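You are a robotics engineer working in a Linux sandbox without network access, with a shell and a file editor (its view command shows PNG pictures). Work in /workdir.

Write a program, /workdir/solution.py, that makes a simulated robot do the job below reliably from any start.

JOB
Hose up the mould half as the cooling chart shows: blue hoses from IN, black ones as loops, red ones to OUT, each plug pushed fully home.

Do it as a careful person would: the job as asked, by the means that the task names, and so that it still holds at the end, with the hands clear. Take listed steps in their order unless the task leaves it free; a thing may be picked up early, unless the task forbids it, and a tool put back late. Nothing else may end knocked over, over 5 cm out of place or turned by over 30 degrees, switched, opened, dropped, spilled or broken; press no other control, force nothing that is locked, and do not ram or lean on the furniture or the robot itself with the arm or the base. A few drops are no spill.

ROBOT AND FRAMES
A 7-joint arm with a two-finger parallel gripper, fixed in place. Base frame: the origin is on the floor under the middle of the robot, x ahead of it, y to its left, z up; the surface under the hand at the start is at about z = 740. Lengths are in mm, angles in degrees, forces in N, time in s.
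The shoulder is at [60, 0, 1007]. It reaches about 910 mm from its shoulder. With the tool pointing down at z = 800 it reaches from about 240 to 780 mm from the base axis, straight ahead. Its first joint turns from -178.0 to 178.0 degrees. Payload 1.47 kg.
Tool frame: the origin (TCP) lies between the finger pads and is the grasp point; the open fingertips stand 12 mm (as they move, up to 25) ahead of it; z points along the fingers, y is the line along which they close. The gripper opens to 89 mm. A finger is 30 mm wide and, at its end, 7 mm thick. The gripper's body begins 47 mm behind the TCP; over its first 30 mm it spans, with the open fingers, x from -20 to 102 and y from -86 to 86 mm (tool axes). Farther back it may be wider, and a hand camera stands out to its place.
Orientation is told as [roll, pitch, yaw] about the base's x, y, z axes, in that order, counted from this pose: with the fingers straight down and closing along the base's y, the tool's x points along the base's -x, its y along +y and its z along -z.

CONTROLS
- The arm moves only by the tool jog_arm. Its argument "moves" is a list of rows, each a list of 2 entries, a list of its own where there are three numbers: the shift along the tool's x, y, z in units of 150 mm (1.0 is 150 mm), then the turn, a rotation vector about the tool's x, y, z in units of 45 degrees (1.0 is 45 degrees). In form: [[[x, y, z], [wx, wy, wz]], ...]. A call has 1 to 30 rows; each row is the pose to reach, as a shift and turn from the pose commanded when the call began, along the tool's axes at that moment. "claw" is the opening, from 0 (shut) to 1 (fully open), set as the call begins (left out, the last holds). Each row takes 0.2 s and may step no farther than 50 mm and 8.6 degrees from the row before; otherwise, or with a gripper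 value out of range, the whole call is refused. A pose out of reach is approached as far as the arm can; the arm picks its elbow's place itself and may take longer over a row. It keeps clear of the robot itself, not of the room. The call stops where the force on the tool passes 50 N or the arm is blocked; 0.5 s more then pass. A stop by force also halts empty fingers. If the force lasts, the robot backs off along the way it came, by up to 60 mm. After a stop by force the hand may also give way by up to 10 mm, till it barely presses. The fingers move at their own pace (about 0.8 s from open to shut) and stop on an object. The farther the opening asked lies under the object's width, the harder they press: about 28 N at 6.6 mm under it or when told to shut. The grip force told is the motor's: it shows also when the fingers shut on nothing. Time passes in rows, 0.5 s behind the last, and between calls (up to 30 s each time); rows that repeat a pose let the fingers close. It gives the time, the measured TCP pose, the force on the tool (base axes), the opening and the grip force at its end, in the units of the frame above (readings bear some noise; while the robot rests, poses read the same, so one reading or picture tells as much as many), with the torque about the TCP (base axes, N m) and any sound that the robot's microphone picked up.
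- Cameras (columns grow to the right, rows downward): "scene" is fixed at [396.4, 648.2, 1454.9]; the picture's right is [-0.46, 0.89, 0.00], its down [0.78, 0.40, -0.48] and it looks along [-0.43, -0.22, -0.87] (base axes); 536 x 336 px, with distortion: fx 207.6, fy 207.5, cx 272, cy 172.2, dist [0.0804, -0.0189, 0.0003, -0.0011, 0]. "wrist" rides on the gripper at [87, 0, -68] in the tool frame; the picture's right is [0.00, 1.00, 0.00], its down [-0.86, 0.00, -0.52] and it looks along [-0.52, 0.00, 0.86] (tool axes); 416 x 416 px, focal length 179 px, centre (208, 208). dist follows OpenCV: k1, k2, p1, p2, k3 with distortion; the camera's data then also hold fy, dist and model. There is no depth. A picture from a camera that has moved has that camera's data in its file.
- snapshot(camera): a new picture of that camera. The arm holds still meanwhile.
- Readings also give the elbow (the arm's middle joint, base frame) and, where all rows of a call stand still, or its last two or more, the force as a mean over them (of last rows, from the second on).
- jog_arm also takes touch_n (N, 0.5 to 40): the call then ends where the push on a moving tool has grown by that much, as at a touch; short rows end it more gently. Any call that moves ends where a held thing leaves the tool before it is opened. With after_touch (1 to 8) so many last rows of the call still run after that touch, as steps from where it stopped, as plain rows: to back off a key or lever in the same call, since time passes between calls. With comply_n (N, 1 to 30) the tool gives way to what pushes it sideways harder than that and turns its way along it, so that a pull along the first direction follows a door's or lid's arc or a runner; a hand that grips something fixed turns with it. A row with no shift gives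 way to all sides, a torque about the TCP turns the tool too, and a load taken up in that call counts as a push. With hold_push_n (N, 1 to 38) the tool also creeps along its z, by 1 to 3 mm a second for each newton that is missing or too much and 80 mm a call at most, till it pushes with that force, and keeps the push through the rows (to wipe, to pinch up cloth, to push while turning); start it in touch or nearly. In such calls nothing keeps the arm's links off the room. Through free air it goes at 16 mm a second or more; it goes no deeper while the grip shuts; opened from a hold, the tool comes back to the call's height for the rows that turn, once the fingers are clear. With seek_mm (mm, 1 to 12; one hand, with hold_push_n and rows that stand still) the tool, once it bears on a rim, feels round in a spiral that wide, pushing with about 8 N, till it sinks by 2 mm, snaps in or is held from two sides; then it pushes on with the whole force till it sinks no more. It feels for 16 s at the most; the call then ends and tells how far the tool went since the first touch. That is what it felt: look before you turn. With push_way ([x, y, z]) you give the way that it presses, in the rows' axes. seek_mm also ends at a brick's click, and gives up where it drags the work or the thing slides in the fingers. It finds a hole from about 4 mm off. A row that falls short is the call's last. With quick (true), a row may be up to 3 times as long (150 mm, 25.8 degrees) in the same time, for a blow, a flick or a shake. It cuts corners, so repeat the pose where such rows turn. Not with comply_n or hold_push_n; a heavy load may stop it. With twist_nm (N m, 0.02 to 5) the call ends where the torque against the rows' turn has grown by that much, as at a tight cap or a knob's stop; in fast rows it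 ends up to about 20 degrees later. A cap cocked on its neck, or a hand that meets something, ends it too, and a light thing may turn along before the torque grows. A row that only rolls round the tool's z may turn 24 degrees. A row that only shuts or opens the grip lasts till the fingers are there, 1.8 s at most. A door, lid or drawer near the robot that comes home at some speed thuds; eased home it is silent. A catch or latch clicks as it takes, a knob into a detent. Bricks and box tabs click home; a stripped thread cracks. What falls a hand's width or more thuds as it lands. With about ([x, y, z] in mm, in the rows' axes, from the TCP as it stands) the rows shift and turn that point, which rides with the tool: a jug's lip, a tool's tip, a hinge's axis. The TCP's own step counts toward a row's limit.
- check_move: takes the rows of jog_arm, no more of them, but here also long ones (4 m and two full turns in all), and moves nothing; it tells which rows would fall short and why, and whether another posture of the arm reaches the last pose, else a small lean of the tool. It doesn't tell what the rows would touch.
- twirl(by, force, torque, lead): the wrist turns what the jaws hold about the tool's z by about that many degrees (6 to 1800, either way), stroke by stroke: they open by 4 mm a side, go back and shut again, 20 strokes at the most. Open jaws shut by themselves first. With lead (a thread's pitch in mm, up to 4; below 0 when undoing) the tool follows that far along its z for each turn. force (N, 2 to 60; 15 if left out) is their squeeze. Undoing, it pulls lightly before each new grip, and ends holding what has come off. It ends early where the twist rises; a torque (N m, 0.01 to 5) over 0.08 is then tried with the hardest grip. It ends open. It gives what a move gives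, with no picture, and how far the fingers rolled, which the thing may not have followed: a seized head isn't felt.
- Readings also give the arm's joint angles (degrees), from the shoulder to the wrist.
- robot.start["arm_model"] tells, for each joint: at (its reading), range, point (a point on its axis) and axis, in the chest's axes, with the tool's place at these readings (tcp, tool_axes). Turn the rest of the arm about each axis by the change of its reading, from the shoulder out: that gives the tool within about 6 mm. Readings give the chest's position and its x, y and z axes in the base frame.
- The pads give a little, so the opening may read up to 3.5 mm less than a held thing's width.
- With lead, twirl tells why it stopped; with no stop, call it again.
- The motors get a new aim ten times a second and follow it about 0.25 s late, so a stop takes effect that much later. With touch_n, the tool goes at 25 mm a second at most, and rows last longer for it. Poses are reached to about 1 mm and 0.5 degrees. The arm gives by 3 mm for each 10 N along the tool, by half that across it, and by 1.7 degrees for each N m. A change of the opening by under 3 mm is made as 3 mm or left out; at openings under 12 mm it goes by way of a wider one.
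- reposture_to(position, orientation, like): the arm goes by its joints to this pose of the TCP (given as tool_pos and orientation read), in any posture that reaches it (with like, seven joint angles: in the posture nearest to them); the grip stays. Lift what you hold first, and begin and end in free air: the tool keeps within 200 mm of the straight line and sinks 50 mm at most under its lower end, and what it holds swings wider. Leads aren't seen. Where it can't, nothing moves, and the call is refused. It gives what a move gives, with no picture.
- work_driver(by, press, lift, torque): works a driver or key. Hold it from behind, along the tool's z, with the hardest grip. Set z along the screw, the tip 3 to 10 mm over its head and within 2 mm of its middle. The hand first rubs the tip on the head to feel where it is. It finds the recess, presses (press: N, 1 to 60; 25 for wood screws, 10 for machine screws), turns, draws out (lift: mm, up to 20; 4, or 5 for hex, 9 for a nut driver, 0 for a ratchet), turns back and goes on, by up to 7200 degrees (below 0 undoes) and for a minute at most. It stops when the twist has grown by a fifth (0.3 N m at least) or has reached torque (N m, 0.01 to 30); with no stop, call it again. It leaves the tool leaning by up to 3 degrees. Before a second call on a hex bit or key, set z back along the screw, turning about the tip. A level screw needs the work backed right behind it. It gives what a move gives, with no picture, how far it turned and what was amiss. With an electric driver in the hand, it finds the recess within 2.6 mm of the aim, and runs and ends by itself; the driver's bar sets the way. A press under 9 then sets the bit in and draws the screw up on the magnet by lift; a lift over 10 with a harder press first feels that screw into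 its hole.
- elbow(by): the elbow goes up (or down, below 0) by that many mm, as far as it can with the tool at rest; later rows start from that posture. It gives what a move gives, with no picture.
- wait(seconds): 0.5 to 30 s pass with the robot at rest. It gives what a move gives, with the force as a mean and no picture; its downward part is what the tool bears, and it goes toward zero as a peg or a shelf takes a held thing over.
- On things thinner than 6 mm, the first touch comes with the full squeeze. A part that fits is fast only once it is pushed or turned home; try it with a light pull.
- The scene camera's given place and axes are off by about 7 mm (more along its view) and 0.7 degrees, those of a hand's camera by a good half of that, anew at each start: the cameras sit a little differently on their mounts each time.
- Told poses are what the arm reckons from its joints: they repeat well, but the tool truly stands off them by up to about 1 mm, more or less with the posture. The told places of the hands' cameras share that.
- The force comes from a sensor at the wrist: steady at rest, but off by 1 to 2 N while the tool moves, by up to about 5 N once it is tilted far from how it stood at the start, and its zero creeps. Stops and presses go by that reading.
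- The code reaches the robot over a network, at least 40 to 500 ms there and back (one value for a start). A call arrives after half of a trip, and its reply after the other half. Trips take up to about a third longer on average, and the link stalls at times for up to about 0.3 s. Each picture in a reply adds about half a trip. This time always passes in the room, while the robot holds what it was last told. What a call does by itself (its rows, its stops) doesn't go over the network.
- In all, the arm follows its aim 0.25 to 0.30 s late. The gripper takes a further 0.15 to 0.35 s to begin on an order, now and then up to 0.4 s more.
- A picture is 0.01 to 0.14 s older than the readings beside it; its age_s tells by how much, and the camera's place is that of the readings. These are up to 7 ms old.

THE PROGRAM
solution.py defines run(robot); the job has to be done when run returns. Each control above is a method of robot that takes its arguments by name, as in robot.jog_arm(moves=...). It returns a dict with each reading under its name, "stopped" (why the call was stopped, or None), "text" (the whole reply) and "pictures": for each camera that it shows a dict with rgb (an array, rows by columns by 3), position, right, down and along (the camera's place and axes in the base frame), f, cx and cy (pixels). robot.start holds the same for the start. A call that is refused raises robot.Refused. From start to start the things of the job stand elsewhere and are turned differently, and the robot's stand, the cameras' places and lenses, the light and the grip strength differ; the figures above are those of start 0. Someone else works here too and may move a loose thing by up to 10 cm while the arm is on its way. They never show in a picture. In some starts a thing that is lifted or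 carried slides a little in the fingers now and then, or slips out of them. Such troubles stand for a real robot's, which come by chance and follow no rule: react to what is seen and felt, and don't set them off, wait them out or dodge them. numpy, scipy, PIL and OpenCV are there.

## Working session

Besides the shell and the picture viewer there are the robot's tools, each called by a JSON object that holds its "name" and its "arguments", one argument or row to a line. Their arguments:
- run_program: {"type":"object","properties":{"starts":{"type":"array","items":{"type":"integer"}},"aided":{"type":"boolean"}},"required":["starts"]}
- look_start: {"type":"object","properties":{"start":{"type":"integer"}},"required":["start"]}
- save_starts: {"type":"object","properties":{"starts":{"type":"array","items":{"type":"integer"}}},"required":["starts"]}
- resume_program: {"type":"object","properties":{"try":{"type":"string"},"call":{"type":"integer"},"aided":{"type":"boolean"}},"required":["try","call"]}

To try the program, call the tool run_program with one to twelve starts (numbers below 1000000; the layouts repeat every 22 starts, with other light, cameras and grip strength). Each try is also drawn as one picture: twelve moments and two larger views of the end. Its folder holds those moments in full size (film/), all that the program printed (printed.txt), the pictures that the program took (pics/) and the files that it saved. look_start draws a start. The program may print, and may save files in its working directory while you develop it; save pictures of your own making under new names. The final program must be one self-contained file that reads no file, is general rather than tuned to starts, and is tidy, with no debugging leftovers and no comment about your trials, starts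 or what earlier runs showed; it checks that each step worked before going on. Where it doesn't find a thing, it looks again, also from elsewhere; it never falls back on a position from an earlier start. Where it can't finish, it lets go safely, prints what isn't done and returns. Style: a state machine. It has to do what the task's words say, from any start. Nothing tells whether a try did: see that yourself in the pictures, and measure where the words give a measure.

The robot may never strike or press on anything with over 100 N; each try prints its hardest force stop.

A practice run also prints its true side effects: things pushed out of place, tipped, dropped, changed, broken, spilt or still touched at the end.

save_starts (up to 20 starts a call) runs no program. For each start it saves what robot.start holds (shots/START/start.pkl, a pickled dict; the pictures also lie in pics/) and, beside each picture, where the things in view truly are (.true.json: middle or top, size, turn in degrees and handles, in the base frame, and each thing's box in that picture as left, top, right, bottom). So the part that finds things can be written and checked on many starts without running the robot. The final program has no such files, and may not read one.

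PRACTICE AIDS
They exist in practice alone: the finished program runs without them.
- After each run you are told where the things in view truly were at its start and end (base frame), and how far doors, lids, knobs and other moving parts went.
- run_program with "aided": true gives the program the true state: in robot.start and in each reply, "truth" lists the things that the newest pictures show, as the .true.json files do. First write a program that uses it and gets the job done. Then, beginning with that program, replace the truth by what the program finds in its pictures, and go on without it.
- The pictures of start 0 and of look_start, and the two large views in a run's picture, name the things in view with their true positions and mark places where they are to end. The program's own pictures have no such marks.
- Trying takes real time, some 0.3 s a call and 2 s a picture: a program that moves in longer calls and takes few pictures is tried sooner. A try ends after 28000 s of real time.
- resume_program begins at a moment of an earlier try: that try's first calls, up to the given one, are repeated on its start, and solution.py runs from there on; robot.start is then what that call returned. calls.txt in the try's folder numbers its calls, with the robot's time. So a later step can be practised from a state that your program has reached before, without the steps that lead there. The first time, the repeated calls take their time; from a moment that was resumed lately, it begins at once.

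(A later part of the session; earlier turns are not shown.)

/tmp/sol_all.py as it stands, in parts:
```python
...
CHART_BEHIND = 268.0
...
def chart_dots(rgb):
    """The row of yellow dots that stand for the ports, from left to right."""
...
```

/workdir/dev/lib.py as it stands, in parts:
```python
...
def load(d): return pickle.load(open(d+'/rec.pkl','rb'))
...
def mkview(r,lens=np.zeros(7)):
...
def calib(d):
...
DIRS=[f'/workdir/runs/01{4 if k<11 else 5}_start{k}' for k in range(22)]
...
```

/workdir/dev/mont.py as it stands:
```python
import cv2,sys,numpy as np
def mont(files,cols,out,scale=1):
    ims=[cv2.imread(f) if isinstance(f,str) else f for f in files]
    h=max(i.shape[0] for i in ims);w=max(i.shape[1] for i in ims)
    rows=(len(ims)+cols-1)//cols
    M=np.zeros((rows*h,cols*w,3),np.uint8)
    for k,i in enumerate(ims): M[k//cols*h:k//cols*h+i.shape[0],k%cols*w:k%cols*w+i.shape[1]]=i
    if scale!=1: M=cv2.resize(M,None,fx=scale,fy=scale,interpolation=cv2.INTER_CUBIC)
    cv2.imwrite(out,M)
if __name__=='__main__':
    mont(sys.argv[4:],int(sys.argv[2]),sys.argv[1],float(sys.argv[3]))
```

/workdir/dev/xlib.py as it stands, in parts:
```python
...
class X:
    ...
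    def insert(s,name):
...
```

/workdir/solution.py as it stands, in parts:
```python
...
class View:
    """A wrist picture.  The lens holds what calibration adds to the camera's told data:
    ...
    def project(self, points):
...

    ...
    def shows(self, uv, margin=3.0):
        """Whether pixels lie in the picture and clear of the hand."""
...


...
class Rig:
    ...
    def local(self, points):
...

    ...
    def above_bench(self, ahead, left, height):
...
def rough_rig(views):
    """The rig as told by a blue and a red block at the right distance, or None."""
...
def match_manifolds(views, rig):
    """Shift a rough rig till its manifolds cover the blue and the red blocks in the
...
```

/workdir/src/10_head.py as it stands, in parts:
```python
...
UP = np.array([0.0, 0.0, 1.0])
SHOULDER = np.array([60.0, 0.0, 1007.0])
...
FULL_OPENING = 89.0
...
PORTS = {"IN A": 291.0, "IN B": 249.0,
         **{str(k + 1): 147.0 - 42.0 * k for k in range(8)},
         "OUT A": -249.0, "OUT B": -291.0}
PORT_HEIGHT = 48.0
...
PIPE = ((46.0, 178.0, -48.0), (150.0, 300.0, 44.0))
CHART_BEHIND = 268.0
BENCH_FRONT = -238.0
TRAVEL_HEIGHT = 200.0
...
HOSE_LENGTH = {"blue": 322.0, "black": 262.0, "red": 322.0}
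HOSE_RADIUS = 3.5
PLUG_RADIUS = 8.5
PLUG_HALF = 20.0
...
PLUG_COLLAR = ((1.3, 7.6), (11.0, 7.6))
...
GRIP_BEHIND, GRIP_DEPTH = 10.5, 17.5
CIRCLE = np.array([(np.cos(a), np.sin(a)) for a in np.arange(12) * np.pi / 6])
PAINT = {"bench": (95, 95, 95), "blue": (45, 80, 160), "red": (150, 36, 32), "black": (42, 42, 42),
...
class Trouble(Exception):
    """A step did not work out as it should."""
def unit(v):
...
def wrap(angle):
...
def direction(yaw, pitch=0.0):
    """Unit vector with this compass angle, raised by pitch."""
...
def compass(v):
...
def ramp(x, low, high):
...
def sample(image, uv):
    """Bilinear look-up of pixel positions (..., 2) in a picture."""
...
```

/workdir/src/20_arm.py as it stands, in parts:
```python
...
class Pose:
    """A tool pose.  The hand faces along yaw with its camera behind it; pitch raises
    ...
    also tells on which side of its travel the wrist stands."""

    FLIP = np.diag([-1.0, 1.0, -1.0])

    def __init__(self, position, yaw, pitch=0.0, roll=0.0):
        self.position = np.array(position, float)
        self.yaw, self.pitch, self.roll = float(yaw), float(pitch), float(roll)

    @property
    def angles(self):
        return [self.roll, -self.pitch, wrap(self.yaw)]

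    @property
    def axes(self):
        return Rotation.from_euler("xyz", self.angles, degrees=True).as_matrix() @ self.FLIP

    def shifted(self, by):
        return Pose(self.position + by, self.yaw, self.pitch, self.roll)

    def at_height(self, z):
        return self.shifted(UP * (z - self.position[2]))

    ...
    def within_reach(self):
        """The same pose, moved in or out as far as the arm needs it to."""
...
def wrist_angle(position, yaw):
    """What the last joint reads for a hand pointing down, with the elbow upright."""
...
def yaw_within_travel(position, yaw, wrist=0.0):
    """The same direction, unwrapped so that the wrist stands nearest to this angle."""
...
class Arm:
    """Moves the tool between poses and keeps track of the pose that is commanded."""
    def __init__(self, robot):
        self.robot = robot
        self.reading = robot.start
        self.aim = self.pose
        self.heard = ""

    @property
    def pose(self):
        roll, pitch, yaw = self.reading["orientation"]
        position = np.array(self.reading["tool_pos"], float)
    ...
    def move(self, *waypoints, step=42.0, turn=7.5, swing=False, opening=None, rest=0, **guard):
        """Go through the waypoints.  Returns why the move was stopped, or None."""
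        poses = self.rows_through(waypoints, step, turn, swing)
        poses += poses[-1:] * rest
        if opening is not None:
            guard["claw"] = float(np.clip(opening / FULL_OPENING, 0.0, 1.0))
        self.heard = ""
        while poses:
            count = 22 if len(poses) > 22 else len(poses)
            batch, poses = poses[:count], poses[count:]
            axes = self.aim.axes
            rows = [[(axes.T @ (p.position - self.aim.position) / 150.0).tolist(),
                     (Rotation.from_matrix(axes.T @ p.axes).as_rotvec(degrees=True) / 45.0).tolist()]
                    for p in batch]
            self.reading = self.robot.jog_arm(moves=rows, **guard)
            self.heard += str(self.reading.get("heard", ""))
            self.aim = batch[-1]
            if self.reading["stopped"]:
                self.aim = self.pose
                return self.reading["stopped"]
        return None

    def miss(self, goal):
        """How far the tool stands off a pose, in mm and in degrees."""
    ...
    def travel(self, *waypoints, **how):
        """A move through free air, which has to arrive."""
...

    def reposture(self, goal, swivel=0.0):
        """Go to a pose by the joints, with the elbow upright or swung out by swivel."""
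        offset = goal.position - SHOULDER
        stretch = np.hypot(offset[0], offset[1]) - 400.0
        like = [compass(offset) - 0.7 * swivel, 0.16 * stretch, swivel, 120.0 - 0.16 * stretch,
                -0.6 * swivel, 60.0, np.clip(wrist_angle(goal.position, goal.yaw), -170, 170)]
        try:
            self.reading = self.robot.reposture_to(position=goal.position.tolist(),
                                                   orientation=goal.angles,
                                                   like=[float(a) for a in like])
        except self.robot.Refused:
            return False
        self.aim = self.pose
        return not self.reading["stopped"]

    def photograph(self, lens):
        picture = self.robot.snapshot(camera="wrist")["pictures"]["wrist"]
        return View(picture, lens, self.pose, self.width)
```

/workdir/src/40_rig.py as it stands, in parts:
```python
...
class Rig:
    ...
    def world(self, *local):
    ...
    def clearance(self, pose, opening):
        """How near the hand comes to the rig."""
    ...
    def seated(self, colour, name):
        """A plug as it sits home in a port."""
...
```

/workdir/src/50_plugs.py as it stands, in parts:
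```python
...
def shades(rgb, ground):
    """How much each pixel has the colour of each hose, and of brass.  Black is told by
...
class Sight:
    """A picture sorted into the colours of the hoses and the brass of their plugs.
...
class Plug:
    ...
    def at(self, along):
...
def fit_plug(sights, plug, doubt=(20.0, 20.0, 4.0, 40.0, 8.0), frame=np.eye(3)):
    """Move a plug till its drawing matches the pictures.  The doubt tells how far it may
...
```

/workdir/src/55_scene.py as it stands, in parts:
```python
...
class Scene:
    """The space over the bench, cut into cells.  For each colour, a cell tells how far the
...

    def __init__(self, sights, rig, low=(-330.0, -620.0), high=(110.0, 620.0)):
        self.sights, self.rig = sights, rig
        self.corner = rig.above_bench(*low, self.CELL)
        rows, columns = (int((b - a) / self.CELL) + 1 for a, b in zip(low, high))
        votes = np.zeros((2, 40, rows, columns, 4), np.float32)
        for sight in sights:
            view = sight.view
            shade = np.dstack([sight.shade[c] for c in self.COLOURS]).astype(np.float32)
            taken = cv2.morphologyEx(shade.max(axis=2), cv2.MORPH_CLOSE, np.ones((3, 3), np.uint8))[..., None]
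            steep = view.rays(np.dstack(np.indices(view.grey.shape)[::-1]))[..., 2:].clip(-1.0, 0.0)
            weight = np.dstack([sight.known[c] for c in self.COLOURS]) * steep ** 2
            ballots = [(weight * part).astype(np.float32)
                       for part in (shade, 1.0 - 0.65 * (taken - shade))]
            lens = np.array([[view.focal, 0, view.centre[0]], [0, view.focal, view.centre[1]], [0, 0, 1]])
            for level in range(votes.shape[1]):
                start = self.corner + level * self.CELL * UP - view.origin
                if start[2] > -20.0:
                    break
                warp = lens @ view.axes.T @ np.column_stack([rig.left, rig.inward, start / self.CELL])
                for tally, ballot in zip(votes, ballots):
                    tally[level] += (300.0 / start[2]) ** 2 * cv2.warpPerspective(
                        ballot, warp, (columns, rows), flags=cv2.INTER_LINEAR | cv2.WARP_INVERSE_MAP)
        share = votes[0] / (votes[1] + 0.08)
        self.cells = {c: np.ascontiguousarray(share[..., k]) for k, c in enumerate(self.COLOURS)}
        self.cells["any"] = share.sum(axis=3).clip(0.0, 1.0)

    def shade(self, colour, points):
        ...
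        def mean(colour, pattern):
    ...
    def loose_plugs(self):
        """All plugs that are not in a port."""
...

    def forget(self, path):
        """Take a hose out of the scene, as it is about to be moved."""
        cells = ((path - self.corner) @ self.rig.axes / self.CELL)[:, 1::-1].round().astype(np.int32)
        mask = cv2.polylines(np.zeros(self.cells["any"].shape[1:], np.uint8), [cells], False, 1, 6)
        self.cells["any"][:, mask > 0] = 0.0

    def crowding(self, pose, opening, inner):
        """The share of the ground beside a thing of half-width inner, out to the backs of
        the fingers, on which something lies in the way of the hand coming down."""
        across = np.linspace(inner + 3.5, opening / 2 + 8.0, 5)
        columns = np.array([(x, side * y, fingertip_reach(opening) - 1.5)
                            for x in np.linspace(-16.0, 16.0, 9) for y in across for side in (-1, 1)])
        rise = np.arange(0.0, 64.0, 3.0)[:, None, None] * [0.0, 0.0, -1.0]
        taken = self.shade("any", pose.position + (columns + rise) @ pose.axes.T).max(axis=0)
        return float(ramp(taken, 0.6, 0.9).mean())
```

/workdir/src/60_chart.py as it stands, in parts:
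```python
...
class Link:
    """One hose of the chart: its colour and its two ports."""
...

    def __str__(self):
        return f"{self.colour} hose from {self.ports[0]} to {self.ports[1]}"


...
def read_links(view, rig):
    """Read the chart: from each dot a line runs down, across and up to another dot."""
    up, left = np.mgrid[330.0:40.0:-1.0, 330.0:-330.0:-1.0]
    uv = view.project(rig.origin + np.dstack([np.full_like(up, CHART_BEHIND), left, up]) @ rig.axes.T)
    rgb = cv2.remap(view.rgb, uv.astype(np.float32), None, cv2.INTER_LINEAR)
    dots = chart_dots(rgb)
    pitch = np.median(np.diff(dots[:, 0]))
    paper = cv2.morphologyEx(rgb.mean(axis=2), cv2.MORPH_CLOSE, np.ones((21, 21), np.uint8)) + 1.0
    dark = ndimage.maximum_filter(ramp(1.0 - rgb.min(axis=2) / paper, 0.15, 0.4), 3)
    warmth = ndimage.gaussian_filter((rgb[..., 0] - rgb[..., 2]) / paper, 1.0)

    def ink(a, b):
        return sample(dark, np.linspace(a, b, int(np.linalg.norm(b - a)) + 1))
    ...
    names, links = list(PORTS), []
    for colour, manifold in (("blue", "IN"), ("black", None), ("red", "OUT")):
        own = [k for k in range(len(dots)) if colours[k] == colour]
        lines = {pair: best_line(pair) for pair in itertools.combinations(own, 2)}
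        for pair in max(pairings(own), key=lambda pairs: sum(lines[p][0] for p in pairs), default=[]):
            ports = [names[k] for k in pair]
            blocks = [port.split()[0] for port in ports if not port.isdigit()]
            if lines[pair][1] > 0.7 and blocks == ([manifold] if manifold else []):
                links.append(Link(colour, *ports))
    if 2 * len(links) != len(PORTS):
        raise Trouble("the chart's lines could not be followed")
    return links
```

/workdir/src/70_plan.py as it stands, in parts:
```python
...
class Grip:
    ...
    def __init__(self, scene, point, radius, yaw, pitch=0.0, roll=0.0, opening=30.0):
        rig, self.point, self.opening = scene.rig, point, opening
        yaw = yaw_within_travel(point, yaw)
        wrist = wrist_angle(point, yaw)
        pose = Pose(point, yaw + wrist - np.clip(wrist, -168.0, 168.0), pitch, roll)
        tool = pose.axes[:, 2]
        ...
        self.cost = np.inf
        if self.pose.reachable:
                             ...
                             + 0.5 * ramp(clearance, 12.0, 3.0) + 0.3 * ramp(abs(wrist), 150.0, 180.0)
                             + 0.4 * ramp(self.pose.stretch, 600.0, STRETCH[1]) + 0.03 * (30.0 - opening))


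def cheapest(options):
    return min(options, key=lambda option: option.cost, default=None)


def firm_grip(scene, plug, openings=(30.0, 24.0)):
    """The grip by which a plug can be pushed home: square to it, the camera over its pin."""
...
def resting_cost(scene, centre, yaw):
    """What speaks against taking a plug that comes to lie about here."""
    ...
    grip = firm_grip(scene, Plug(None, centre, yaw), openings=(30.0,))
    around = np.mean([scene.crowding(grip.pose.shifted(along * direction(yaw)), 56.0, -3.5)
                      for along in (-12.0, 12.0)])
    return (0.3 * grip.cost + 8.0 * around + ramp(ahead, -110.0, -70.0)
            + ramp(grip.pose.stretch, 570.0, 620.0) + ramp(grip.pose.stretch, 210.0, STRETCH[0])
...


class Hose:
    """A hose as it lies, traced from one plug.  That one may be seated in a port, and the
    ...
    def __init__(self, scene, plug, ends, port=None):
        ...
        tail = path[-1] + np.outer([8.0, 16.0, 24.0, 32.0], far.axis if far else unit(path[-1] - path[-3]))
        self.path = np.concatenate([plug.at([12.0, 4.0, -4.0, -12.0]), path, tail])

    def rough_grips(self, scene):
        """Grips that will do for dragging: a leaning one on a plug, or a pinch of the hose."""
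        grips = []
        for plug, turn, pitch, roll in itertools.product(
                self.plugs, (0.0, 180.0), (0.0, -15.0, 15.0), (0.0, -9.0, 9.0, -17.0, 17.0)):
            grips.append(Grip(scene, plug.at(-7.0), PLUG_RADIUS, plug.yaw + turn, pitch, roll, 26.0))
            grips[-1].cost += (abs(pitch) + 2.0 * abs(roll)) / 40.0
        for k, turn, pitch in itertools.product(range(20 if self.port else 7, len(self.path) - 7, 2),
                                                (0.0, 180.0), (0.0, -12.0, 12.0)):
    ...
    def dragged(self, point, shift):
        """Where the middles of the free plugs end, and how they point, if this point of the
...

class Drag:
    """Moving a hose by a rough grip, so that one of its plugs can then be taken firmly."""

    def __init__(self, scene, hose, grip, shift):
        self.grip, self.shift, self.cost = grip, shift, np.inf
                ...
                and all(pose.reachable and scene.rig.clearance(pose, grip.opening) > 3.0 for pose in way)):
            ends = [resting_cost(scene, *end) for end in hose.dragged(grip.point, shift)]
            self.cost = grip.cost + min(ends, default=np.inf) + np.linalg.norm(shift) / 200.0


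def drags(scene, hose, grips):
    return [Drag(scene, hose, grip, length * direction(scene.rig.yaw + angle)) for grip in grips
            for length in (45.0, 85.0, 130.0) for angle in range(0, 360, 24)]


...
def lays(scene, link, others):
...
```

View /workdir/dev/s0.png

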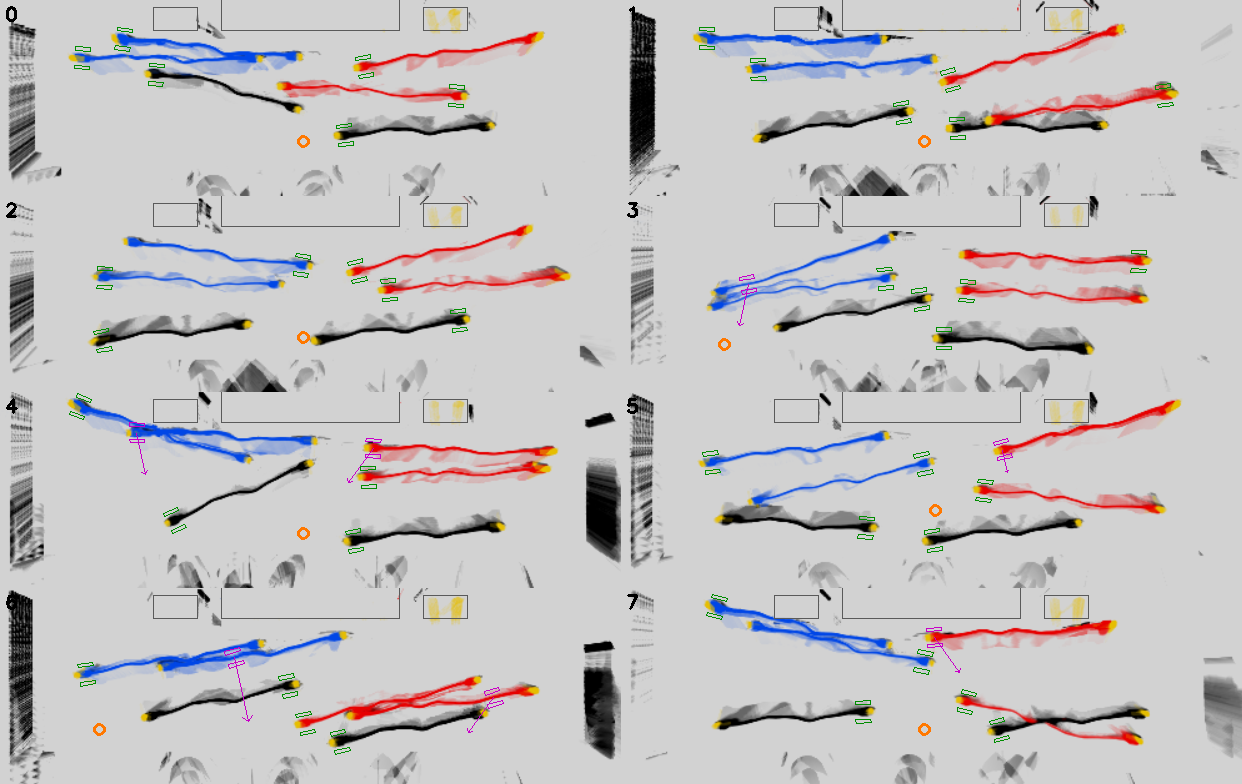

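```bash
cd /workdir && python3 - <<'E'
def sub(f,a,b):
    s=open(f).read();assert a in s,(f,a);open(f,'w').write(s.replace(a,b,1))
sub('src/55_scene.py','''    def __init__(self, sights, rig, low=(-330.0, -620.0), high=(110.0, 620.0)):
        self.sights, self.rig = sights, rig
''','''    def __init__(self, sights, rig, low=(-330.0, -620.0), high=(110.0, 620.0)):
        self.sights, self.rig = sights, rig
        self.missed = []
''')
sub('src/55_scene.py','''    def forget(self, path):''','''    def shows(self, plug):
        """How well the body of a plug shows at its place."""
        return float(self.shade(plug.colour, plug.at(np.arange(-18.0, -3.0, 2.0))).mean())

    def forget(self, path):''')
sub('src/55_scene.py','''    def crowding(self''','''    def clutter(self, point):
        """The share of the bench round a point on which something lies."""
        span = np.arange(-44.0, 45.0, 4.0)
        offsets = np.stack(np.meshgrid(span, span, np.arange(3.0, 60.0, 4.0)), axis=-1)
        taken = self.shade("any", [point[0], point[1], self.rig.bench] + offsets).max(axis=2)
        weight = np.exp(-(span[:, None] ** 2 + span ** 2) / 1100.0)
        return float((ramp(taken, 0.5, 0.9) * weight).sum() / weight.sum())

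    def crowding(self''')
sub('src/70_plan.py','''    around = np.mean([scene.crowding(grip.pose.shifted(along * direction(yaw)), 56.0, -3.5)
                      for along in (-12.0, 12.0)])
    return (0.3 * grip.cost + 8.0 * around + ramp''','''    return (0.3 * grip.cost + 10.0 * scene.clutter(grip.point) + ramp''')
sub('src/70_plan.py',''' + 0.03 * (30.0 - opening))
''',''' + 0.03 * (30.0 - opening)
                             + sum(0.8 for spot in scene.missed if np.linalg.norm(spot - point) < 15.0))
''')
sub('src/70_plan.py','''        self.path = np.concatenate([plug.at([12.0, 4.0, -4.0, -12.0]), path, tail])
''','''        self.path = np.concatenate([plug.at([12.0, 4.0, -4.0, -12.0]), path, tail])
        self.firm_grips = [firm_grip(scene, end) for end in self.plugs]

    def trapped_by(self, scene, link):
        """Whether no grip on this hose is left once the link's hose arches over it."""
        def any_left(grips, limit):
            return any(grip.cost < limit and not link.covers(scene.rig, grip.point) for grip in grips)

        return not any_left(self.firm_grips, FAIR_GRIP) and not any_left(self.rough_grips(scene), 1.6)
''')
sub('src/70_plan.py','''    def __init__(self, scene, hose, grip, shift):''','''    def __init__(self, scene, hose, grip, shift, link):''')
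sub('src/70_plan.py','''            ends = [resting_cost(scene, *end) for end in hose.dragged(grip.point, shift)]
''','''            ends = [resting_cost(scene, centre, yaw) + 3.0 * bool(link and link.covers(scene.rig, centre))
                    for centre, yaw in hose.dragged(grip.point, shift)]
''')
sub('src/70_plan.py','''def drags(scene, hose, grips):
    return [Drag(scene, hose, grip, length * direction(scene.rig.yaw + angle)) for grip in grips
            for length in (45.0, 85.0, 130.0) for angle in range(0, 360, 24)]
''','''def drags(scene, hose, link=None):
    """The ways to drag a hose; with a link, out from under the place of that link's hose."""
    grips = []
    for grip in sorted(hose.rough_grips(scene), key=lambda grip: grip.cost):
        if len(grips) < 4 and all(np.linalg.norm(grip.point - other.point) > 30.0 for other in grips):
            grips.append(grip)
    options = [Drag(scene, hose, grip, length * direction(scene.rig.yaw + angle), link) for grip in grips
               for length in (50.0, 90.0, 135.0, 185.0) for angle in range(0, 360, 24)]
    return [drag for drag in options if np.isfinite(drag.cost)]
''')
sub('src/70_plan.py','''def cheapest(options):
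    return min(options, key=lambda option: option.cost, default=None)
''','''def cheapest(options):
    return min(options, key=lambda option: option.cost, default=None)
''')
sub('src/70_plan.py','''class Drag:''','''def loose_hoses(scene, plugs):
    """The hoses that end in these plugs."""
    hoses = []
    for plug in sorted(plugs, key=lambda plug: -plug.quality):
        taken = [end for hose in hoses for end in hose.plugs]
        if plug not in taken:
            hoses.append(Hose(scene, plug, [end for end in plugs if end.colour == plug.colour and end not in taken]))
    return hoses


class Drag:''')
sub('src/60_chart.py','''    def __str__''','''    def covers(self, rig, point):
        """Whether this hose, once plugged in, keeps the hand off a point of the bench."""
        ahead, left, _ = rig.local(point)
        low, high = sorted(PORTS[name] for name in self.ports)
        return ahead > -175.0 and low - 55.0 < left < high + 55.0

    def __str__''')
sub('src/10_head.py','''CIRCLE =''','''FAIR_GRIP = 1.2
CIRCLE =''')
sub('src/20_arm.py','''        self.heard = ""

    @property
    def pose''','''        self.heard = ""
        self.opening = FULL_OPENING

    @property
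    def pose''')
sub('src/20_arm.py','''        if opening is not None:
''','''        if opening is not None:
            self.opening = opening
''')
sub('src/20_arm.py','''    @property
    def force(self):''','''    @property
    def holding(self):
        return self.opening < HOSE_RADIUS < self.width

    @property
    def force(self):''')
s=open('src/20_arm.py').read()
a=s.index('    def reposture');b=s.index('    def photograph')
s=s[:a]+'''    def reposture(self, goal):
        """Go to a pose high over the bench by the joints, ending with the elbow upright."""
        offset = goal.position - SHOULDER
        stretch = np.hypot(offset[0], offset[1]) - 400.0
        like = [compass(offset), 0.16 * stretch, 0.0, 120.0 - 0.16 * stretch, 0.0, 60.0 - abs(goal.pitch),
                np.clip(wrist_angle(goal.position, goal.yaw), -170.0, 170.0)]
        try:
            self.reading = self.robot.reposture_to(position=goal.position.tolist(), orientation=goal.angles,
                                                   like=[float(angle) for angle in like])
        except self.robot.Refused:
            self.travel(goal, swing=True)
        self.aim = self.pose
        if self.reading["stopped"]:
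            raise Trouble(f"the arm was stopped on its way ({self.reading['stopped']})")

'''+s[b:]
open('src/20_arm.py','w').write(s)
open('src/50_plugs.py','a').write('''

def collar_slide(view, plug):
    """How far a plug between the fingers lies off its place, across the line of sight, as
    told by the edge between its body and its collar.  None if no such edge shows."""
    _, sideways, tool = view.pose.axes.T
    edge = plug.at(PLUG_COLLAR[0][0]) - PLUG_COLLAR[0][1] * tool
    across = unit(np.cross(sideways, edge - view.origin))
    offsets = np.arange(-18.0, 18.0, 0.25)
    points = edge + offsets[:, None, None] * across + np.linspace(-3.0, 3.0, 7)[:, None] * sideways
    brass = sample(shades(view.rgb, 255.0)["brass"], view.project(points)).mean(axis=1)
    step = np.correlate(brass, np.r_[np.full(16, -1.0), 0.0, np.ones(16)] / 16.0, "valid")
    return offsets[16 + step.argmax()] if step.max() > 0.4 else None
''')
open('src/80_job.py','w').write('''

# ---------------------------------------------------------------------------- the job

# Places to look from: ahead, left and height over the bench, then yaw, pitch and roll.
FAR_VIEWS = [(-135.0, left, 240.0, 180.0, 0.0, 0.0) for left in (-380.0, -130.0, 130.0, 380.0)]
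NEAR_VIEWS = [(-250.0, left, 200.0, 180.0, -25.0, 0.0) for left in (270.0, 0.0, -270.0)]
PORT_VIEWS = ([(-110.0, -200.0, 140.0, 55.0, 0.0, -25.0), (-120.0, -50.0, 140.0, 40.0, 5.0, -20.0),
               (-110.0, 130.0, 140.0, 70.0, 0.0, -30.0)],
              [(-110.0, 200.0, 140.0, 305.0, 0.0, 25.0), (-120.0, 50.0, 140.0, 320.0, 5.0, 20.0),
               (-110.0, -130.0, 140.0, 290.0, 0.0, 30.0)])
CHART_VIEWS = [(-20.0, 20.0, 300.0, 180.0, -60.0, 0.0), (-60.0, -30.0, 280.0, 180.0, -66.0, 0.0),
               (0.0, 60.0, 330.0, 180.0, -54.0, 0.0)]
SETBACKS_PER_STEP = 9


class Job:
    """The state machine.  Each state is a method that returns the next state."""

    def __init__(self, robot):
        self.arm = Arm(robot)
        self.lens = np.zeros(7)
        self.rig = self.scene = None
        self.links, self.skipped = [], []
        self.seated = {}                    # the colour of the plug in each port
        self.plugs, self.missed = [], []    # loose plugs; points at which a grip has failed
        self.link = self.hose = self.grip = self.drag_plan = self.lay_plan = None
        self.port = self.held = None        # where the held plug is bound; its middle in tool axes
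        self.setbacks = 0                   # since the last step that worked

    def run(self):
        state = self.find_rig
        while state:
            try:
                state = state()
            except (Trouble, self.arm.robot.Refused) as trouble:
                print(f"{state.__name__}: {trouble}")
                self.setbacks += 1
                state = self.recover

    # ------------------------------------------------------------------ helpers

    def viewpoint(self, ahead, left, height, yaw, pitch, roll):
        """A pose to look from, a little elsewhere after each setback."""
        aside = 22.0 * min(self.setbacks, 1) * direction(137.0 * self.setbacks)
        pose = Pose(self.rig.above_bench(ahead, left, height) + aside, self.rig.yaw + yaw, pitch, roll)
        pose = pose.within_reach()
        wrist = wrist_angle(pose.position, pose.yaw)
        pose.yaw += wrist - np.clip(wrist, -160.0, 160.0)
        return pose

    def look_from(self, place):
        self.arm.reposture(self.viewpoint(*place))
        return self.arm.photograph(self.lens)

    def over(self, pose):
        return pose.at_height(self.rig.bench + TRAVEL_HEIGHT).within_reach()

    def rise(self):
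        """Draw the empty hand up and away, and open it."""
        arm = self.arm
        if arm.aim.position[2] < self.rig.bench + TRAVEL_HEIGHT - 10.0:
            drawn = arm.aim.shifted(-80.0 * arm.aim.axes[:, 2])
            arm.move(drawn, self.over(drawn))
        arm.grip(FULL_OPENING)

    def held_plug(self):
        pose = self.arm.pose
        return Plug(self.link.colour, pose.position + pose.axes @ self.held, pose.yaw + 180.0, -pose.pitch)

    def check_hold(self):
        slide = collar_slide(self.arm.photograph(self.lens), self.held_plug())
        if not self.arm.holding or slide is None:
            raise Trouble("the plug is not between the fingers")
        if abs(slide) > 3.5:
            raise Trouble("the plug has slid in the fingers")

    # ------------------------------------------------------------------ getting to know the work

    def find_rig(self):
        views = []
        for bearing in (40.0, -10.0, 85.0, -60.0, 130.0, -110.0):
            bearing += 17.0 * (self.setbacks % 3)
            self.arm.reposture(Pose(SHOULDER + 470.0 * direction(bearing) + 70.0 * UP, bearing + 180.0, -20.0))
            views.append(self.arm.photograph(self.lens))
            self.rig = rough_rig(views)
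            if self.rig:
                return self.measure_rig
        raise Trouble("the mould was not found")

    def measure_rig(self):
        views = [self.look_from(place) for place in [FAR_VIEWS[0], FAR_VIEWS[-1]] + NEAR_VIEWS]
        self.rig, overlap = match_manifolds(views, self.rig)
        if overlap < 0.5:
            raise Trouble("the manifolds are not where they seemed to be")
        views = views[2:]
        for places in PORT_VIEWS:
            poses = [self.viewpoint(*place) for place in places]
            self.arm.reposture(self.over(poses[0]))
            for pose in poses:
                self.arm.travel(pose)
                views.append(self.arm.photograph(self.lens))
            self.arm.travel(self.over(poses[-1]))
        self.rig, self.lens = measure_rig(views, self.rig, self.lens)
        return self.read_chart

    def read_chart(self):
        for place in CHART_VIEWS:
            try:
                self.links = read_links(self.look_from(place), self.rig)
            except Trouble as trouble:
                print(f"read_chart: {trouble}")
                continue
            print("The chart shows:", "; ".join(map(str, self.links)))
            self.setbacks = 0
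            return self.survey
        raise Trouble("the chart could not be read")

    def survey(self):
        """Look over the whole bench: where the loose plugs lie, and whether the seated ones
        are still in."""
        sights = [Sight(self.look_from(place), self.rig) for place in FAR_VIEWS + NEAR_VIEWS]
        self.scene = Scene(sights, self.rig)
        self.scene.missed = self.missed
        self.plugs = self.scene.loose_plugs()
        for name, colour in list(self.seated.items()):
            if self.scene.shows(self.rig.seated(colour, name)) < 0.25:
                print(f"survey: the plug has come out of port {name}")
                del self.seated[name]
        return self.choose

    # ------------------------------------------------------------------ choosing the next step

    def open_links(self):
        return [link for link in self.links if not all(name in self.seated for name in link.ports)]

    def choose(self):
        links = [link for link in self.open_links() if link not in self.skipped]
        if not links:
            return self.finish
        self.link = max(links, key=lambda link: any(name in self.seated for name in link.ports))
        half_done = []
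        for link in self.open_links():
            for name in set(link.ports) & set(self.seated):
                ends = [plug for plug in self.plugs if plug.colour == link.colour]
                half_done.append(Hose(self.scene, self.rig.seated(link.colour, name), ends, name))
        for self.hose in half_done:
            if self.hose.port in self.link.ports:
                self.port, self.lay_plan = next(name for name in self.link.ports if name not in self.seated), None
                return self.choose_grip
        self.plugs = [plug for plug in self.plugs if not any(plug in hose.plugs for hose in half_done)]
        return self.choose_hose

    def choose_hose(self):
        """Pick a hose for the link, and first pull out any other that it would trap."""
        hoses = loose_hoses(self.scene, self.plugs)
        trapped = [hose for hose in hoses if hose.trapped_by(self.scene, self.link)]
        self.hose = min((hose for hose in hoses if hose.colour == self.link.colour), default=None,
                        key=lambda hose: min(cheapest(hose.firm_grips).cost, 5.0) - 6.0 * (hose in trapped))
        if not self.hose:
            raise Trouble(f"no {self.link.colour} hose was found")
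        for hose in trapped:
            if hose is not self.hose and self.setbacks < SETBACKS_PER_STEP / 2:
                self.drag_plan = cheapest(drags(self.scene, hose, self.link))
                if self.drag_plan:
                    return self.drag
        self.port = None
        return self.choose_grip

    def choose_grip(self):
        self.grip = cheapest(self.hose.firm_grips)
        cost = self.grip.cost if self.grip else np.inf
        if cost > FAIR_GRIP + 0.3 * self.setbacks:
            self.drag_plan = cheapest(drags(self.scene, self.hose))
            if self.drag_plan and self.drag_plan.grip.cost < cost:
                return self.drag
            if not np.isfinite(cost):
                raise Trouble(f"the {self.hose.colour} hose lies where the hand cannot get at it")
        if not self.hose.port:
            self.scene.forget(self.hose.path)
            others = [plug for plug in self.plugs if plug.colour == self.hose.colour and plug not in self.hose.plugs]
            self.lay_plan = cheapest(lays(self.scene, self.link, others))
            self.port = self.lay_plan.port
        return self.take

    # ------------------------------------------------------------------ handling hoses

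    def close_on(self, grip):
        """Feel the way down to a grip and shut the fingers."""
        arm, tool = self.arm, grip.pose.axes[:, 2]
        self.missed.append(grip.point)
        arm.travel(grip.pose.shifted(-60.0 * tool).within_reach(), opening=grip.opening, rest=2)
        arm.travel(grip.pose.shifted(-35.0 * tool))
        if arm.move(grip.pose, step=10.0, touch_n=6.0, rest=1):
            if arm.miss(grip.pose)[0] > 3.5:
                raise Trouble("the fingers came down on something")
            arm.move(arm.pose.shifted(-0.7 * tool))
        arm.grip(0.0)
        if not arm.holding:
            raise Trouble("the fingers shut on nothing")

    def drag(self):
        arm, plan = self.arm, self.drag_plan
        self.setbacks += 1
        arm.reposture(self.over(plan.grip.pose))
        self.close_on(plan.grip)
        start, lift = arm.aim, 22.0 * UP
        arm.travel(start.shifted(0.15 * plan.shift + lift), start.shifted(plan.shift + lift), touch_n=12.0)
        arm.move(start.shifted(plan.shift + 2.0 * UP), step=10.0, touch_n=5.0)
        arm.grip(plan.grip.opening)
        self.rise()
        return self.survey

    def take(self):
        """Look at the chosen plug from close by, and grip it."""
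        arm, rig, plug = self.arm, self.rig, self.grip.plug
        upright = Pose(self.grip.point, self.grip.pose.yaw)
        poses = [upright.shifted(upright.axes @ [-90.0, side, 0.0]).at_height(rig.bench + 150.0).within_reach()
                 for side in (-65.0, 65.0)]
        lows = [upright.at_height(rig.bench + height).within_reach() for height in (100.0, 125.0, 150.0, 175.0)]
        poses.append(next((pose for pose in lows if rig.clearance(pose, FULL_OPENING) > 8.0), lows[-1]))
        arm.reposture(self.over(poses[0]))
        sights = []
        for pose in poses:
            arm.travel(pose)
            sights.append(Sight(arm.photograph(self.lens), rig))
        middle = rig.local(plug.centre)[:2]
        scene = Scene(sights, rig, middle - 60.0, middle + 60.0)
        seen = fit_plug(sights, plug)
        if seen.quality < 0.6 or np.linalg.norm(seen.centre - plug.centre) > 10.0:
            raise Trouble("the plug is no longer where it was")
        if seen.centre[2] < rig.bench + PLUG_RADIUS + 2.0:
            seen.centre[2] = rig.bench + PLUG_RADIUS
        grip = firm_grip(scene, seen)
        if not np.isfinite(grip.cost):
            self.missed.append(self.grip.point)
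            raise Trouble("the hand cannot get at the plug")
        self.close_on(grip)
        if not 2.0 * PLUG_RADIUS - 2.6 < arm.width < 2.0 * PLUG_RADIUS + 1.2:
            arm.grip(grip.opening)
            raise Trouble("the fingers did not shut on the plug alone")
        self.held = (seen.centre - arm.pose.position) @ arm.pose.axes * [1.0, 0.0, 1.0]
        back = 0.0 if self.lay_plan else 6.0
        arm.travel(arm.aim.shifted(arm.aim.axes @ [-back, 0.0, -24.0]), touch_n=12.0)
        self.check_hold()
        self.missed.pop()
        return self.lay if self.lay_plan else self.carry

    def lay(self):
        """Lift the hose clear of the others and lay it out toward its first port."""
        arm, plan = self.arm, self.lay_plan
        drawn = arm.aim.shifted(-45.0 * self.rig.inward * (self.rig.local(arm.aim.position)[0] > -120.0))
        drawn = Pose(drawn.position, drawn.yaw).shifted(-30.0 * drawn.axes[:, 0]).at_height(self.rig.bench + 140.0)
        arm.travel(drawn.within_reach(), plan.hanging, swing=True, touch_n=12.0, rest=2)
        arm.travel(plan.touching, step=20.0, rest=1)
        arm.travel(*plan.way, step=25.0)
        return self.carry

    def before_port(self, gap, left=0.0, up=0.0):
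        """The pose that has the held plug's pin this far before its port.  The hand rolls
        about the plug where it could not reach otherwise."""
        port = self.rig.port(self.port)
        yaw = yaw_within_travel(port, self.rig.yaw + 180.0)
        poses = [Pose(port, yaw, 0.0, roll) for roll in sorted(np.arange(-27.0, 28.0, 3.0), key=abs)]
        poses = [pose.shifted(-pose.axes @ (self.held + [PLUG_HALF, 0.0, 0.0])) for pose in poses]
        pose = min(poses, key=lambda pose: max(pose.stretch, 612.0))
        return pose.shifted(self.rig.axes @ [-gap, left, up])

    def carry(self):
        """Bring the held plug before its port; a hose that is plugged in bends into a loop."""
        arm, goal = self.arm, self.before_port(42.0, up=35.0)
        if self.lay_plan:
            arm.travel(goal)
        else:
            anchor = self.rig.port(self.hose.port) - 90.0 * self.rig.inward
            lifted = arm.aim.shifted(0.15 * (anchor - arm.aim.position)).at_height(self.rig.bench + 115.0)
            arm.travel(lifted, goal.shifted(-25.0 * self.rig.inward + 20.0 * UP), goal, touch_n=12.0)
        self.check_hold()
        return self.plug_in

    def push(self, left, up):
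        """Push the plug at its port step by step, giving way to the side, till it snaps in.
        Gives up on the flat face, where it does not advance, or at the greatest force."""
        arm, rig = self.arm, self.rig
        arm.move(self.before_port(9.0, left, up), step=12.0, touch_n=8.0)
        arm.move(self.before_port(6.0, left, up), step=5.0, rest=2)
        self.unloaded = arm.force
        offset, force, touched = np.array([-6.0, left, up]), np.zeros(3), None
        while offset[0] < 36.0:
            offset += [3.0, 0.25 * force[1], 0.25 * force[2] + 0.8 * (touched is not None)]
            stopped = arm.move(self.before_port(-offset[0], *offset[1:]), rest=1)
            force, depth = (arm.force - self.unloaded) @ rig.axes, rig.local(self.held_plug().at(PLUG_HALF))[0]
            if "snap" in arm.heard:
                return True
            if touched is None and -force[0] > 2.5:
                touched = depth
            if stopped or -force[0] > 41.0 or (-force[0] > 17.0 and depth - touched < 1.0):
                break
        arm.move(self.before_port(6.0, left, up), step=5.0, rest=1)
        return False

    def plug_in(self):
        arm = self.arm
        for left, up in ((0, 0), (0, 4), (0, -4), (4, 0), (-4, 0), (0, 8), (0, -8)):
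            if self.push(left, up):
                break
            if not arm.holding:
                raise Trouble("the plug was lost")
        else:
            raise Trouble(f"the plug did not go into port {self.port}")
        self.seated[self.port], self.setbacks, self.missed = self.link.colour, 0, []
        for _ in range(3):
            force = (arm.force - self.unloaded) @ self.rig.axes
            arm.move(arm.aim.shifted(self.rig.axes @ (force * [0.3, 0.2, 0.2] + [0.6, 0.0, 0.0])), rest=1)
        arm.grip(27.0)
        self.rise()
        return self.survey

    # ------------------------------------------------------------------ setbacks and the end

    def set_down(self):
        """Put what is held on a free spot of the bench nearby."""
        arm, rig = self.arm, self.rig
        ahead, left, height = rig.local(arm.aim.position) + [0.0, 0.0, PORT_HEIGHT]
        if height > 70.0 or ahead > -60.0 and height > 55.0:
            spots = [rig.above_bench(a, left + b, PLUG_RADIUS + GRIP_DEPTH + 1.0)
                     for a in np.arange(-220.0, -90.0, 20.0) for b in np.arange(-160.0, 161.0, 20.0)]
            if self.hose.port:
                reach = HOSE_LENGTH[self.hose.colour] - 10.0
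                spots = [spot for spot in spots if np.linalg.norm(spot - rig.port(self.hose.port)) < reach] or spots
            spot = min(spots, key=lambda spot: resting_cost(self.scene, spot, arm.aim.yaw + 180.0)
                       + np.linalg.norm(spot - arm.aim.position) / 150.0)
            goal = Pose(spot, arm.aim.yaw)
            away = arm.aim.shifted(-max(ahead + 70.0, 0.0) * rig.inward)
            arm.move(away, goal.shifted(70.0 * UP), step=25.0, touch_n=12.0)
            arm.move(arm.aim.at_height(spot[2]), step=10.0, touch_n=6.0)
        elif height > 30.0:
            arm.move(arm.aim.at_height(rig.bench + PLUG_RADIUS + GRIP_DEPTH + 1.0), step=10.0, touch_n=6.0)

    def recover(self):
        """Let go safely, get the hand clear and look again."""
        if self.setbacks > 2 * SETBACKS_PER_STEP or (self.setbacks > 3 and not self.links):
            return self.finish
        if not self.links:
            if self.rig:
                self.rise()
            return self.find_rig
        if self.arm.holding:
            self.set_down()
        if self.arm.opening < 20.0:
            self.arm.grip(26.0)
        self.rise()
        if self.setbacks >= SETBACKS_PER_STEP and self.link:
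            self.skipped.append(self.link)
            self.setbacks, self.link = 0, None
        return self.survey

    def finish(self):
        if not self.links:
            print("Not done: the mould and its chart could not be made out, so no hose is plugged in.")
        for link in self.open_links():
            print(f"Not done: the {link}.")
        if self.links and not self.open_links():
            print("All hoses are plugged in.")


def run(robot):
    Job(robot).run()
''')
E
cat > dev/wrap.py <<'E'


# ======== dev wrapper
import pickle as _pk, time as _tm
_REC=[];_J=[None]
_photo=Arm.photograph
def _photograph(self,lens):
    r=self.robot.snapshot(camera='wrist');J=_J[0]
    _REC.append(dict(tag=J.state,pic=dict(r['pictures']['wrist']),truth=r.get('truth'),pose=(self.reading['tool_pos'],self.reading['orientation']),q=self.reading['joint angles'],width=self.width,clock=self.reading['clock'],step=J.nstep,held=J.held))
    J.truth=r.get('truth')
    return View(r['pictures']['wrist'],lens,self.pose,self.width)
Arm.photograph=_photograph
def _log(*a): _LOG.append(' '.join(map(str,a)))
_LOG=[]
_print=print
def print(*a): _log('!!',*a);_print(*a)
def _L(p): return _J[0].rig.local(p).round().astype(int).tolist()
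def _R(v,n=1): return np.round(v,n).tolist()
def _state(name):
    f=getattr(Job,name)
    def g(self):
        self.state=name;self.nstep+=1;t=self.arm.reading['clock']
        if name=='drag':
            d=self.drag_plan;_log('  drag',_L(d.grip.point),_R(d.shift@self.rig.axes,0),'o',d.grip.opening,'pr',d.grip.pose.pitch,d.grip.pose.roll,'cost',_R([d.grip.cost,d.cost]))
        if name=='take':
            p=self.grip.plug;_log('  take',p.colour,_L(p.centre),round(wrap(p.yaw-self.rig.yaw)),round(p.pitch),'cost',_R(self.grip.cost),'->',self.port,*(('landing',_L(self.lay_plan.landing),_R(self.lay_plan.cost)) if self.lay_plan else ()))
        try: return f(self)
        finally:
            if name=='measure_rig': _pk.dump((self.rig.origin,self.rig.yaw,self.lens),open('cal.pkl','wb'))
            if name=='survey': _log('  plugs',len(self.plugs),'seated',{n:round(self.scene.shows(self.rig.seated(c,n)),2) for n,c in list(self.seated.items())[-2:]})
            if not name.startswith('choose'): _log(self.nstep,name,'t',round(t),'-',round(self.arm.reading['clock']),'pics',len(_REC),'calls',_N[0],'q',[round(x) for x in self.arm.reading['joint angles']],'w',self.arm.width)
    g.__name__=name;setattr(Job,name,g)
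for _n in 'find_rig measure_rig read_chart survey choose choose_hose choose_grip drag take lay carry plug_in recover finish'.split(): _state(_n)
_cs=collar_slide
def collar_slide(view,plug):
    s=_cs(view,plug);J=_J[0];P=view.pose;T=[np.array(t['centre']) for t in J.truth or [] if 'plug' in t['name']]
    _log('  slide',s,'held',_R(J.held),*(('true',_R((min(T,key=lambda c:np.linalg.norm(c-plug.centre))-P.position)@P.axes)) if T else ()));return s
_mv=Arm.move;_TR=[]
def _move(self,*a,**k):
    s=_mv(self,*a,**k);J=_J[0]
    if s: _log('  stop:',s,_L(self.pose.position),_R(self.force@J.rig.axes))
    if J.state=='plug_in' and hasattr(J,'unloaded'):
        _TR.append(f"{J.rig.local(J.held_plug().at(PLUG_HALF))[0]:.1f}:{-((self.force-J.unloaded)@J.rig.inward):.0f}{self.heard}")
    elif self.heard: _log('  heard',self.heard)
    return s
Arm.move=_move
_push=Job.push
def _p(self,*a,**k):
    _TR.clear();r=_push(self,*a,**k);_log('  push',self.port,a,r,*_TR[2:],'off',_R(self.rig.local(self.held_plug().at(PLUG_HALF))[1:]-[PORTS[self.port],0]));return r
Job.push=_p
_N=[0]
class _Robot:
    def __init__(s,r): s._r=r
    def __getattr__(s,n):
        v=getattr(s._r,n)
        if n in('start','Refused'): return v
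        def f(*a,**k): _N[0]+=1;return v(*a,**k)
        return f
def run(robot):
    J=_J[0]=Job(_Robot(robot));J.nstep=0;J.truth=None
    try:
        if '_hook' in globals(): _hook(J)
        J.run()
    finally:
        open('log.txt','w').write('\n'.join(_LOG)+'\n');_pk.dump(_REC,open('rec.pkl','wb'))
E
cat > dev/build.sh <<'E'
#!/bin/bash
# build.sh [dev] [extra.py]
cd /workdir; if [ "$1" = dev ]; then cat src/*.py dev/wrap.py $2 > solution.py; else cat src/*.py > solution.py; fi
python3 -c "import ast;ast.parse(open('solution.py').read())" && wc -l solution.py
E
chmod +x dev/build.sh; dev/build.sh dev
cat > /tmp/t.py <<'E'
import sys; sys.path.insert(0,'/workdir/dev')
from lib import *
for k in range(22):
    rig,lens=calib(DIRS[k]);out=[]
    for r in load(DIRS[k]):
        if r['tag']=='chart':
            try: out.append(' '.join(l.colour[2]+'-'.join(l.ports) for l in read_links(mkview(r,lens),rig)))
            except Trouble as e: out.append(str(e)[10:25])
    print(k,out)
rig,lens=calib('runs/010_start2')
for d in ('runs/011_start2','runs/012_start2'):
  for r in load(d):
    if r['width']<20:
        v=mkview(r,lens);P=v.pose
        t=min([np.array(t['centre']) for t in r['truth'] or [] if 'plug' in t['name']],key=lambda c:np.linalg.norm(c-P.position))
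        print(collar_slide(v,Plug('blue',t,P.yaw+180)),end=' ')
E
python3 /tmp/t.py
```

```text
1512 solution.py
0 ['s row of ports ', 's lines could n']
1 ['s lines could n', 's lines could n']
2 ['s row of ports ', 's lines could n']
3 ['s lines could n', 's row of ports ']
4 ['s lines could n', 's row of ports ']
5 ['s lines could n', 's row of ports ']
6 ['s row of ports ', 's lines could n']
7 ['s lines could n', 's row of ports ']
8 ['s row of ports ', 's lines could n']
9 ['s lines could n', 's lines could n']
10 ['s lines could n', 's row of ports ']
11 ['s row of ports ', 's lines could n']
12 ['s lines could n', 's lines could n']
13 ['s lines could n', 's lines could n']
14 ['s row of ports ', 's lines could n']
15 ['s lines could n', 's lines could n']
16 ['s lines could n', 's lines could n']
17 ['s lines could n', 's lines could n']
18 ['s lines could n', 's lines could n']
19 ['s row of ports ', 's lines could n']
20 ['s lines could n', 's lines could n']
21 ['s lines could n', 's lines could n']
1.25 0.75 0.75 None None 1.25 1.25 0.5 0.25 0.25 0.5 1.5 0.5 -0.25 
```

```bash
cd /workdir && cat > /tmp/t.py <<'E'
import sys; sys.path.insert(0,'/workdir/dev')
from lib import *
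I=[]
for k,j in ((3,0),(6,1),(12,0),(20,0)):
    rig,lens=calib(DIRS[k]);r=[r for r in load(DIRS[k]) if r['tag']=='chart'][j];view=mkview(r,lens)
    up, left = np.mgrid[330.0:40.0:-1.0, 310.0:-310.0:-1.0]
    uv = view.project(rig.origin + np.dstack([np.full_like(up, CHART_BEHIND), left, up]) @ rig.axes.T)
    rgb = cv2.remap(view.rgb, uv.astype(np.float32), None, cv2.INTER_LINEAR)
    J=rgb[...,::-1].clip(0,255).astype(np.uint8).copy()
    try:
        D=chart_dots(rgb);print(D.round().T)
        for d in D: cv2.circle(J,d.round().astype(int).tolist(),2,(0,255,0),-1)
    except Trouble: pass
    I.append(J)
mont(I,2,'dev/a.png')
E
python3 /tmp/t.py
```

```text
[[168. 198. 241. 272. 304. 335. 367. 398. 430. 463. 509. 541.]
 [129. 129. 130. 130. 130. 130. 131. 131. 131. 131. 132. 132.]]
[[ 58.  87. 128. 158. 187. 217. 247. 277. 308. 338. 382. 412.]
 [125. 125. 125. 126. 126. 126. 126. 126. 127. 127. 127. 128.]]
[[154. 182. 222. 251. 280. 310. 339. 370. 400. 432. 476. 508.]
 [124. 125. 125. 126. 126. 127. 128. 128. 129. 129. 130. 131.]]
[[ 45.  76. 120. 151. 182. 213. 244. 275. 306. 337. 380. 410.]
 [129. 129. 128. 128. 127. 128. 128. 128. 128. 127. 128. 127.]]
```

View /workdir/dev/a.png

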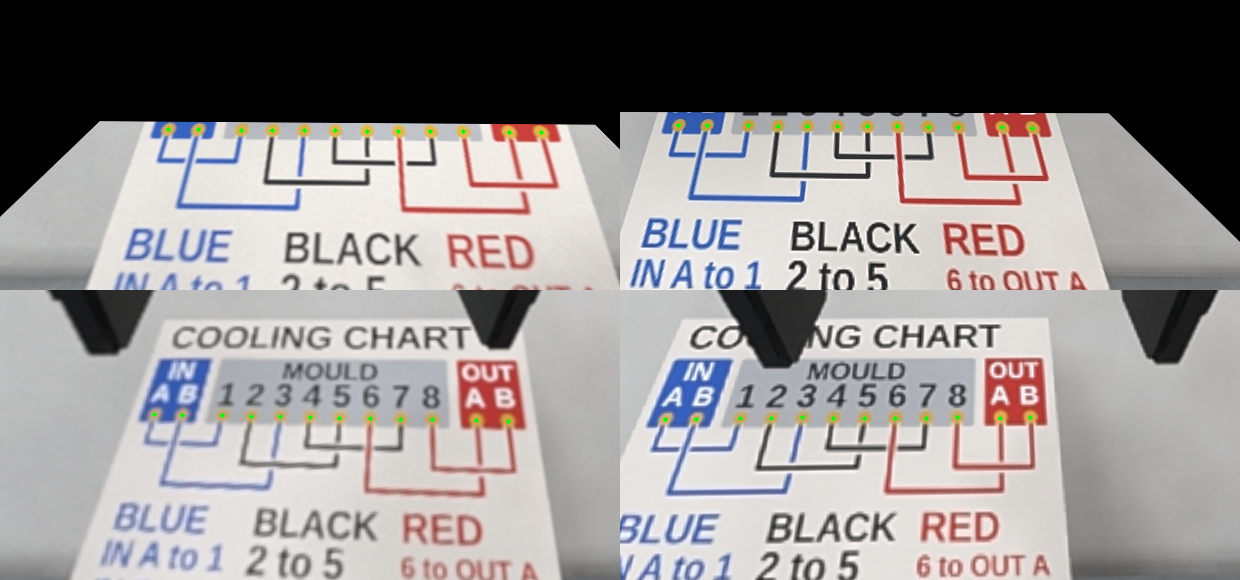

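```bash
cd /workdir && python3 - <<'E'
def sub(f,a,b):
    s=open(f).read();assert a in s,(f,a);open(f,'w').write(s.replace(a,b,1))
sub('src/60_chart.py','''    up, left = np.mgrid[330.0:40.0:-1.0, 330.0:-330.0:-1.0]
    uv = view.project(rig.origin + np.dstack([np.full_like(up, CHART_BEHIND), left, up]) @ rig.axes.T)
''','''    up, left = np.mgrid[160.0:-130.0:-1.0, 360.0:-360.0:-1.0][..., None]
    uv = view.project(rig.world(*CHART_MIDDLE) + left * rig.left + up * direction(rig.yaw, CHART_SLOPE))
''')
sub('src/10_head.py','CHART_BEHIND = 268.0','CHART_MIDDLE, CHART_SLOPE = (268.0, 0.0, 127.0), 70.0')
sub('src/60_chart.py','''                links.append(Link(colour, *ports))
''','''                links.append(Link(colour, *ports));links[-1].s=lines[pair]
''')
E
cat > /tmp/t.py <<'E'
import sys; sys.path.insert(0,'/workdir/dev')
import lib
from lib import *
V=[(k,calib(DIRS[k])[0],mkview(r,calib(DIRS[k])[1])) for k in range(22) for r in load(DIRS[k]) if r['tag']=='chart']
for sl in (55,60,65,70,75):
    lib.CHART_SLOPE=sl;ok=0;S=[];C=set();E=[]
    for k,rig,v in V:
        try: L=read_links(v,rig);ok+=1;S.append([l.s[1] for l in L]);C.add(' '.join(l.colour[2]+'-'.join(l.ports) for l in L))
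        except Trouble as e:
            if 'lines' in str(e): E.append(k)
    print(sl,ok,np.mean(S,0).round(2),C,E)
E
python3 /tmp/t.py
```

```text
55 22 [0.98 0.95 0.98 0.99 0.93 0.97] {'uIN A-1 uIN B-3 a2-5 a4-7 d6-OUT A d8-OUT B'} [2, 7, 8, 11, 12, 13, 16, 19, 20, 21]
60 30 [0.98 0.96 0.97 0.99 0.97 0.99] {'uIN A-1 uIN B-3 a2-5 a4-7 d6-OUT A d8-OUT B'} [8, 11]
65 25 [0.98 0.96 0.98 0.99 0.94 0.98] {'uIN A-1 uIN B-3 a2-5 a4-7 d6-OUT A d8-OUT B'} [1, 2, 8, 11, 12, 13, 19]
70 9 [0.98 0.89 0.99 0.99 0.82 0.93] {'uIN A-1 uIN B-3 a2-5 a4-7 d6-OUT A d8-OUT B'} [1, 1, 2, 3, 4, 6, 7, 8, 9, 9, 10, 11, 12, 12, 13, 15, 16, 17, 18, 19, 20, 21, 21]
75 0 nan set() [0, 1, 1, 2, 3, 4, 5, 6, 7, 8, 9, 9, 10, 11, 12, 12, 13, 13, 14, 15, 15, 16, 16, 17, 17, 18, 18, 19, 20, 20, 21, 21]
numpy/_core/fromnumeric.py:3860: RuntimeWarning: Mean of empty slice.
  return _methods._mean(a, axis=axis, dtype=dtype,
numpy/_core/_methods.py:144: RuntimeWarning: invalid value encountered in scalar divide
  ret = ret.dtype.type(ret / rcount)
```

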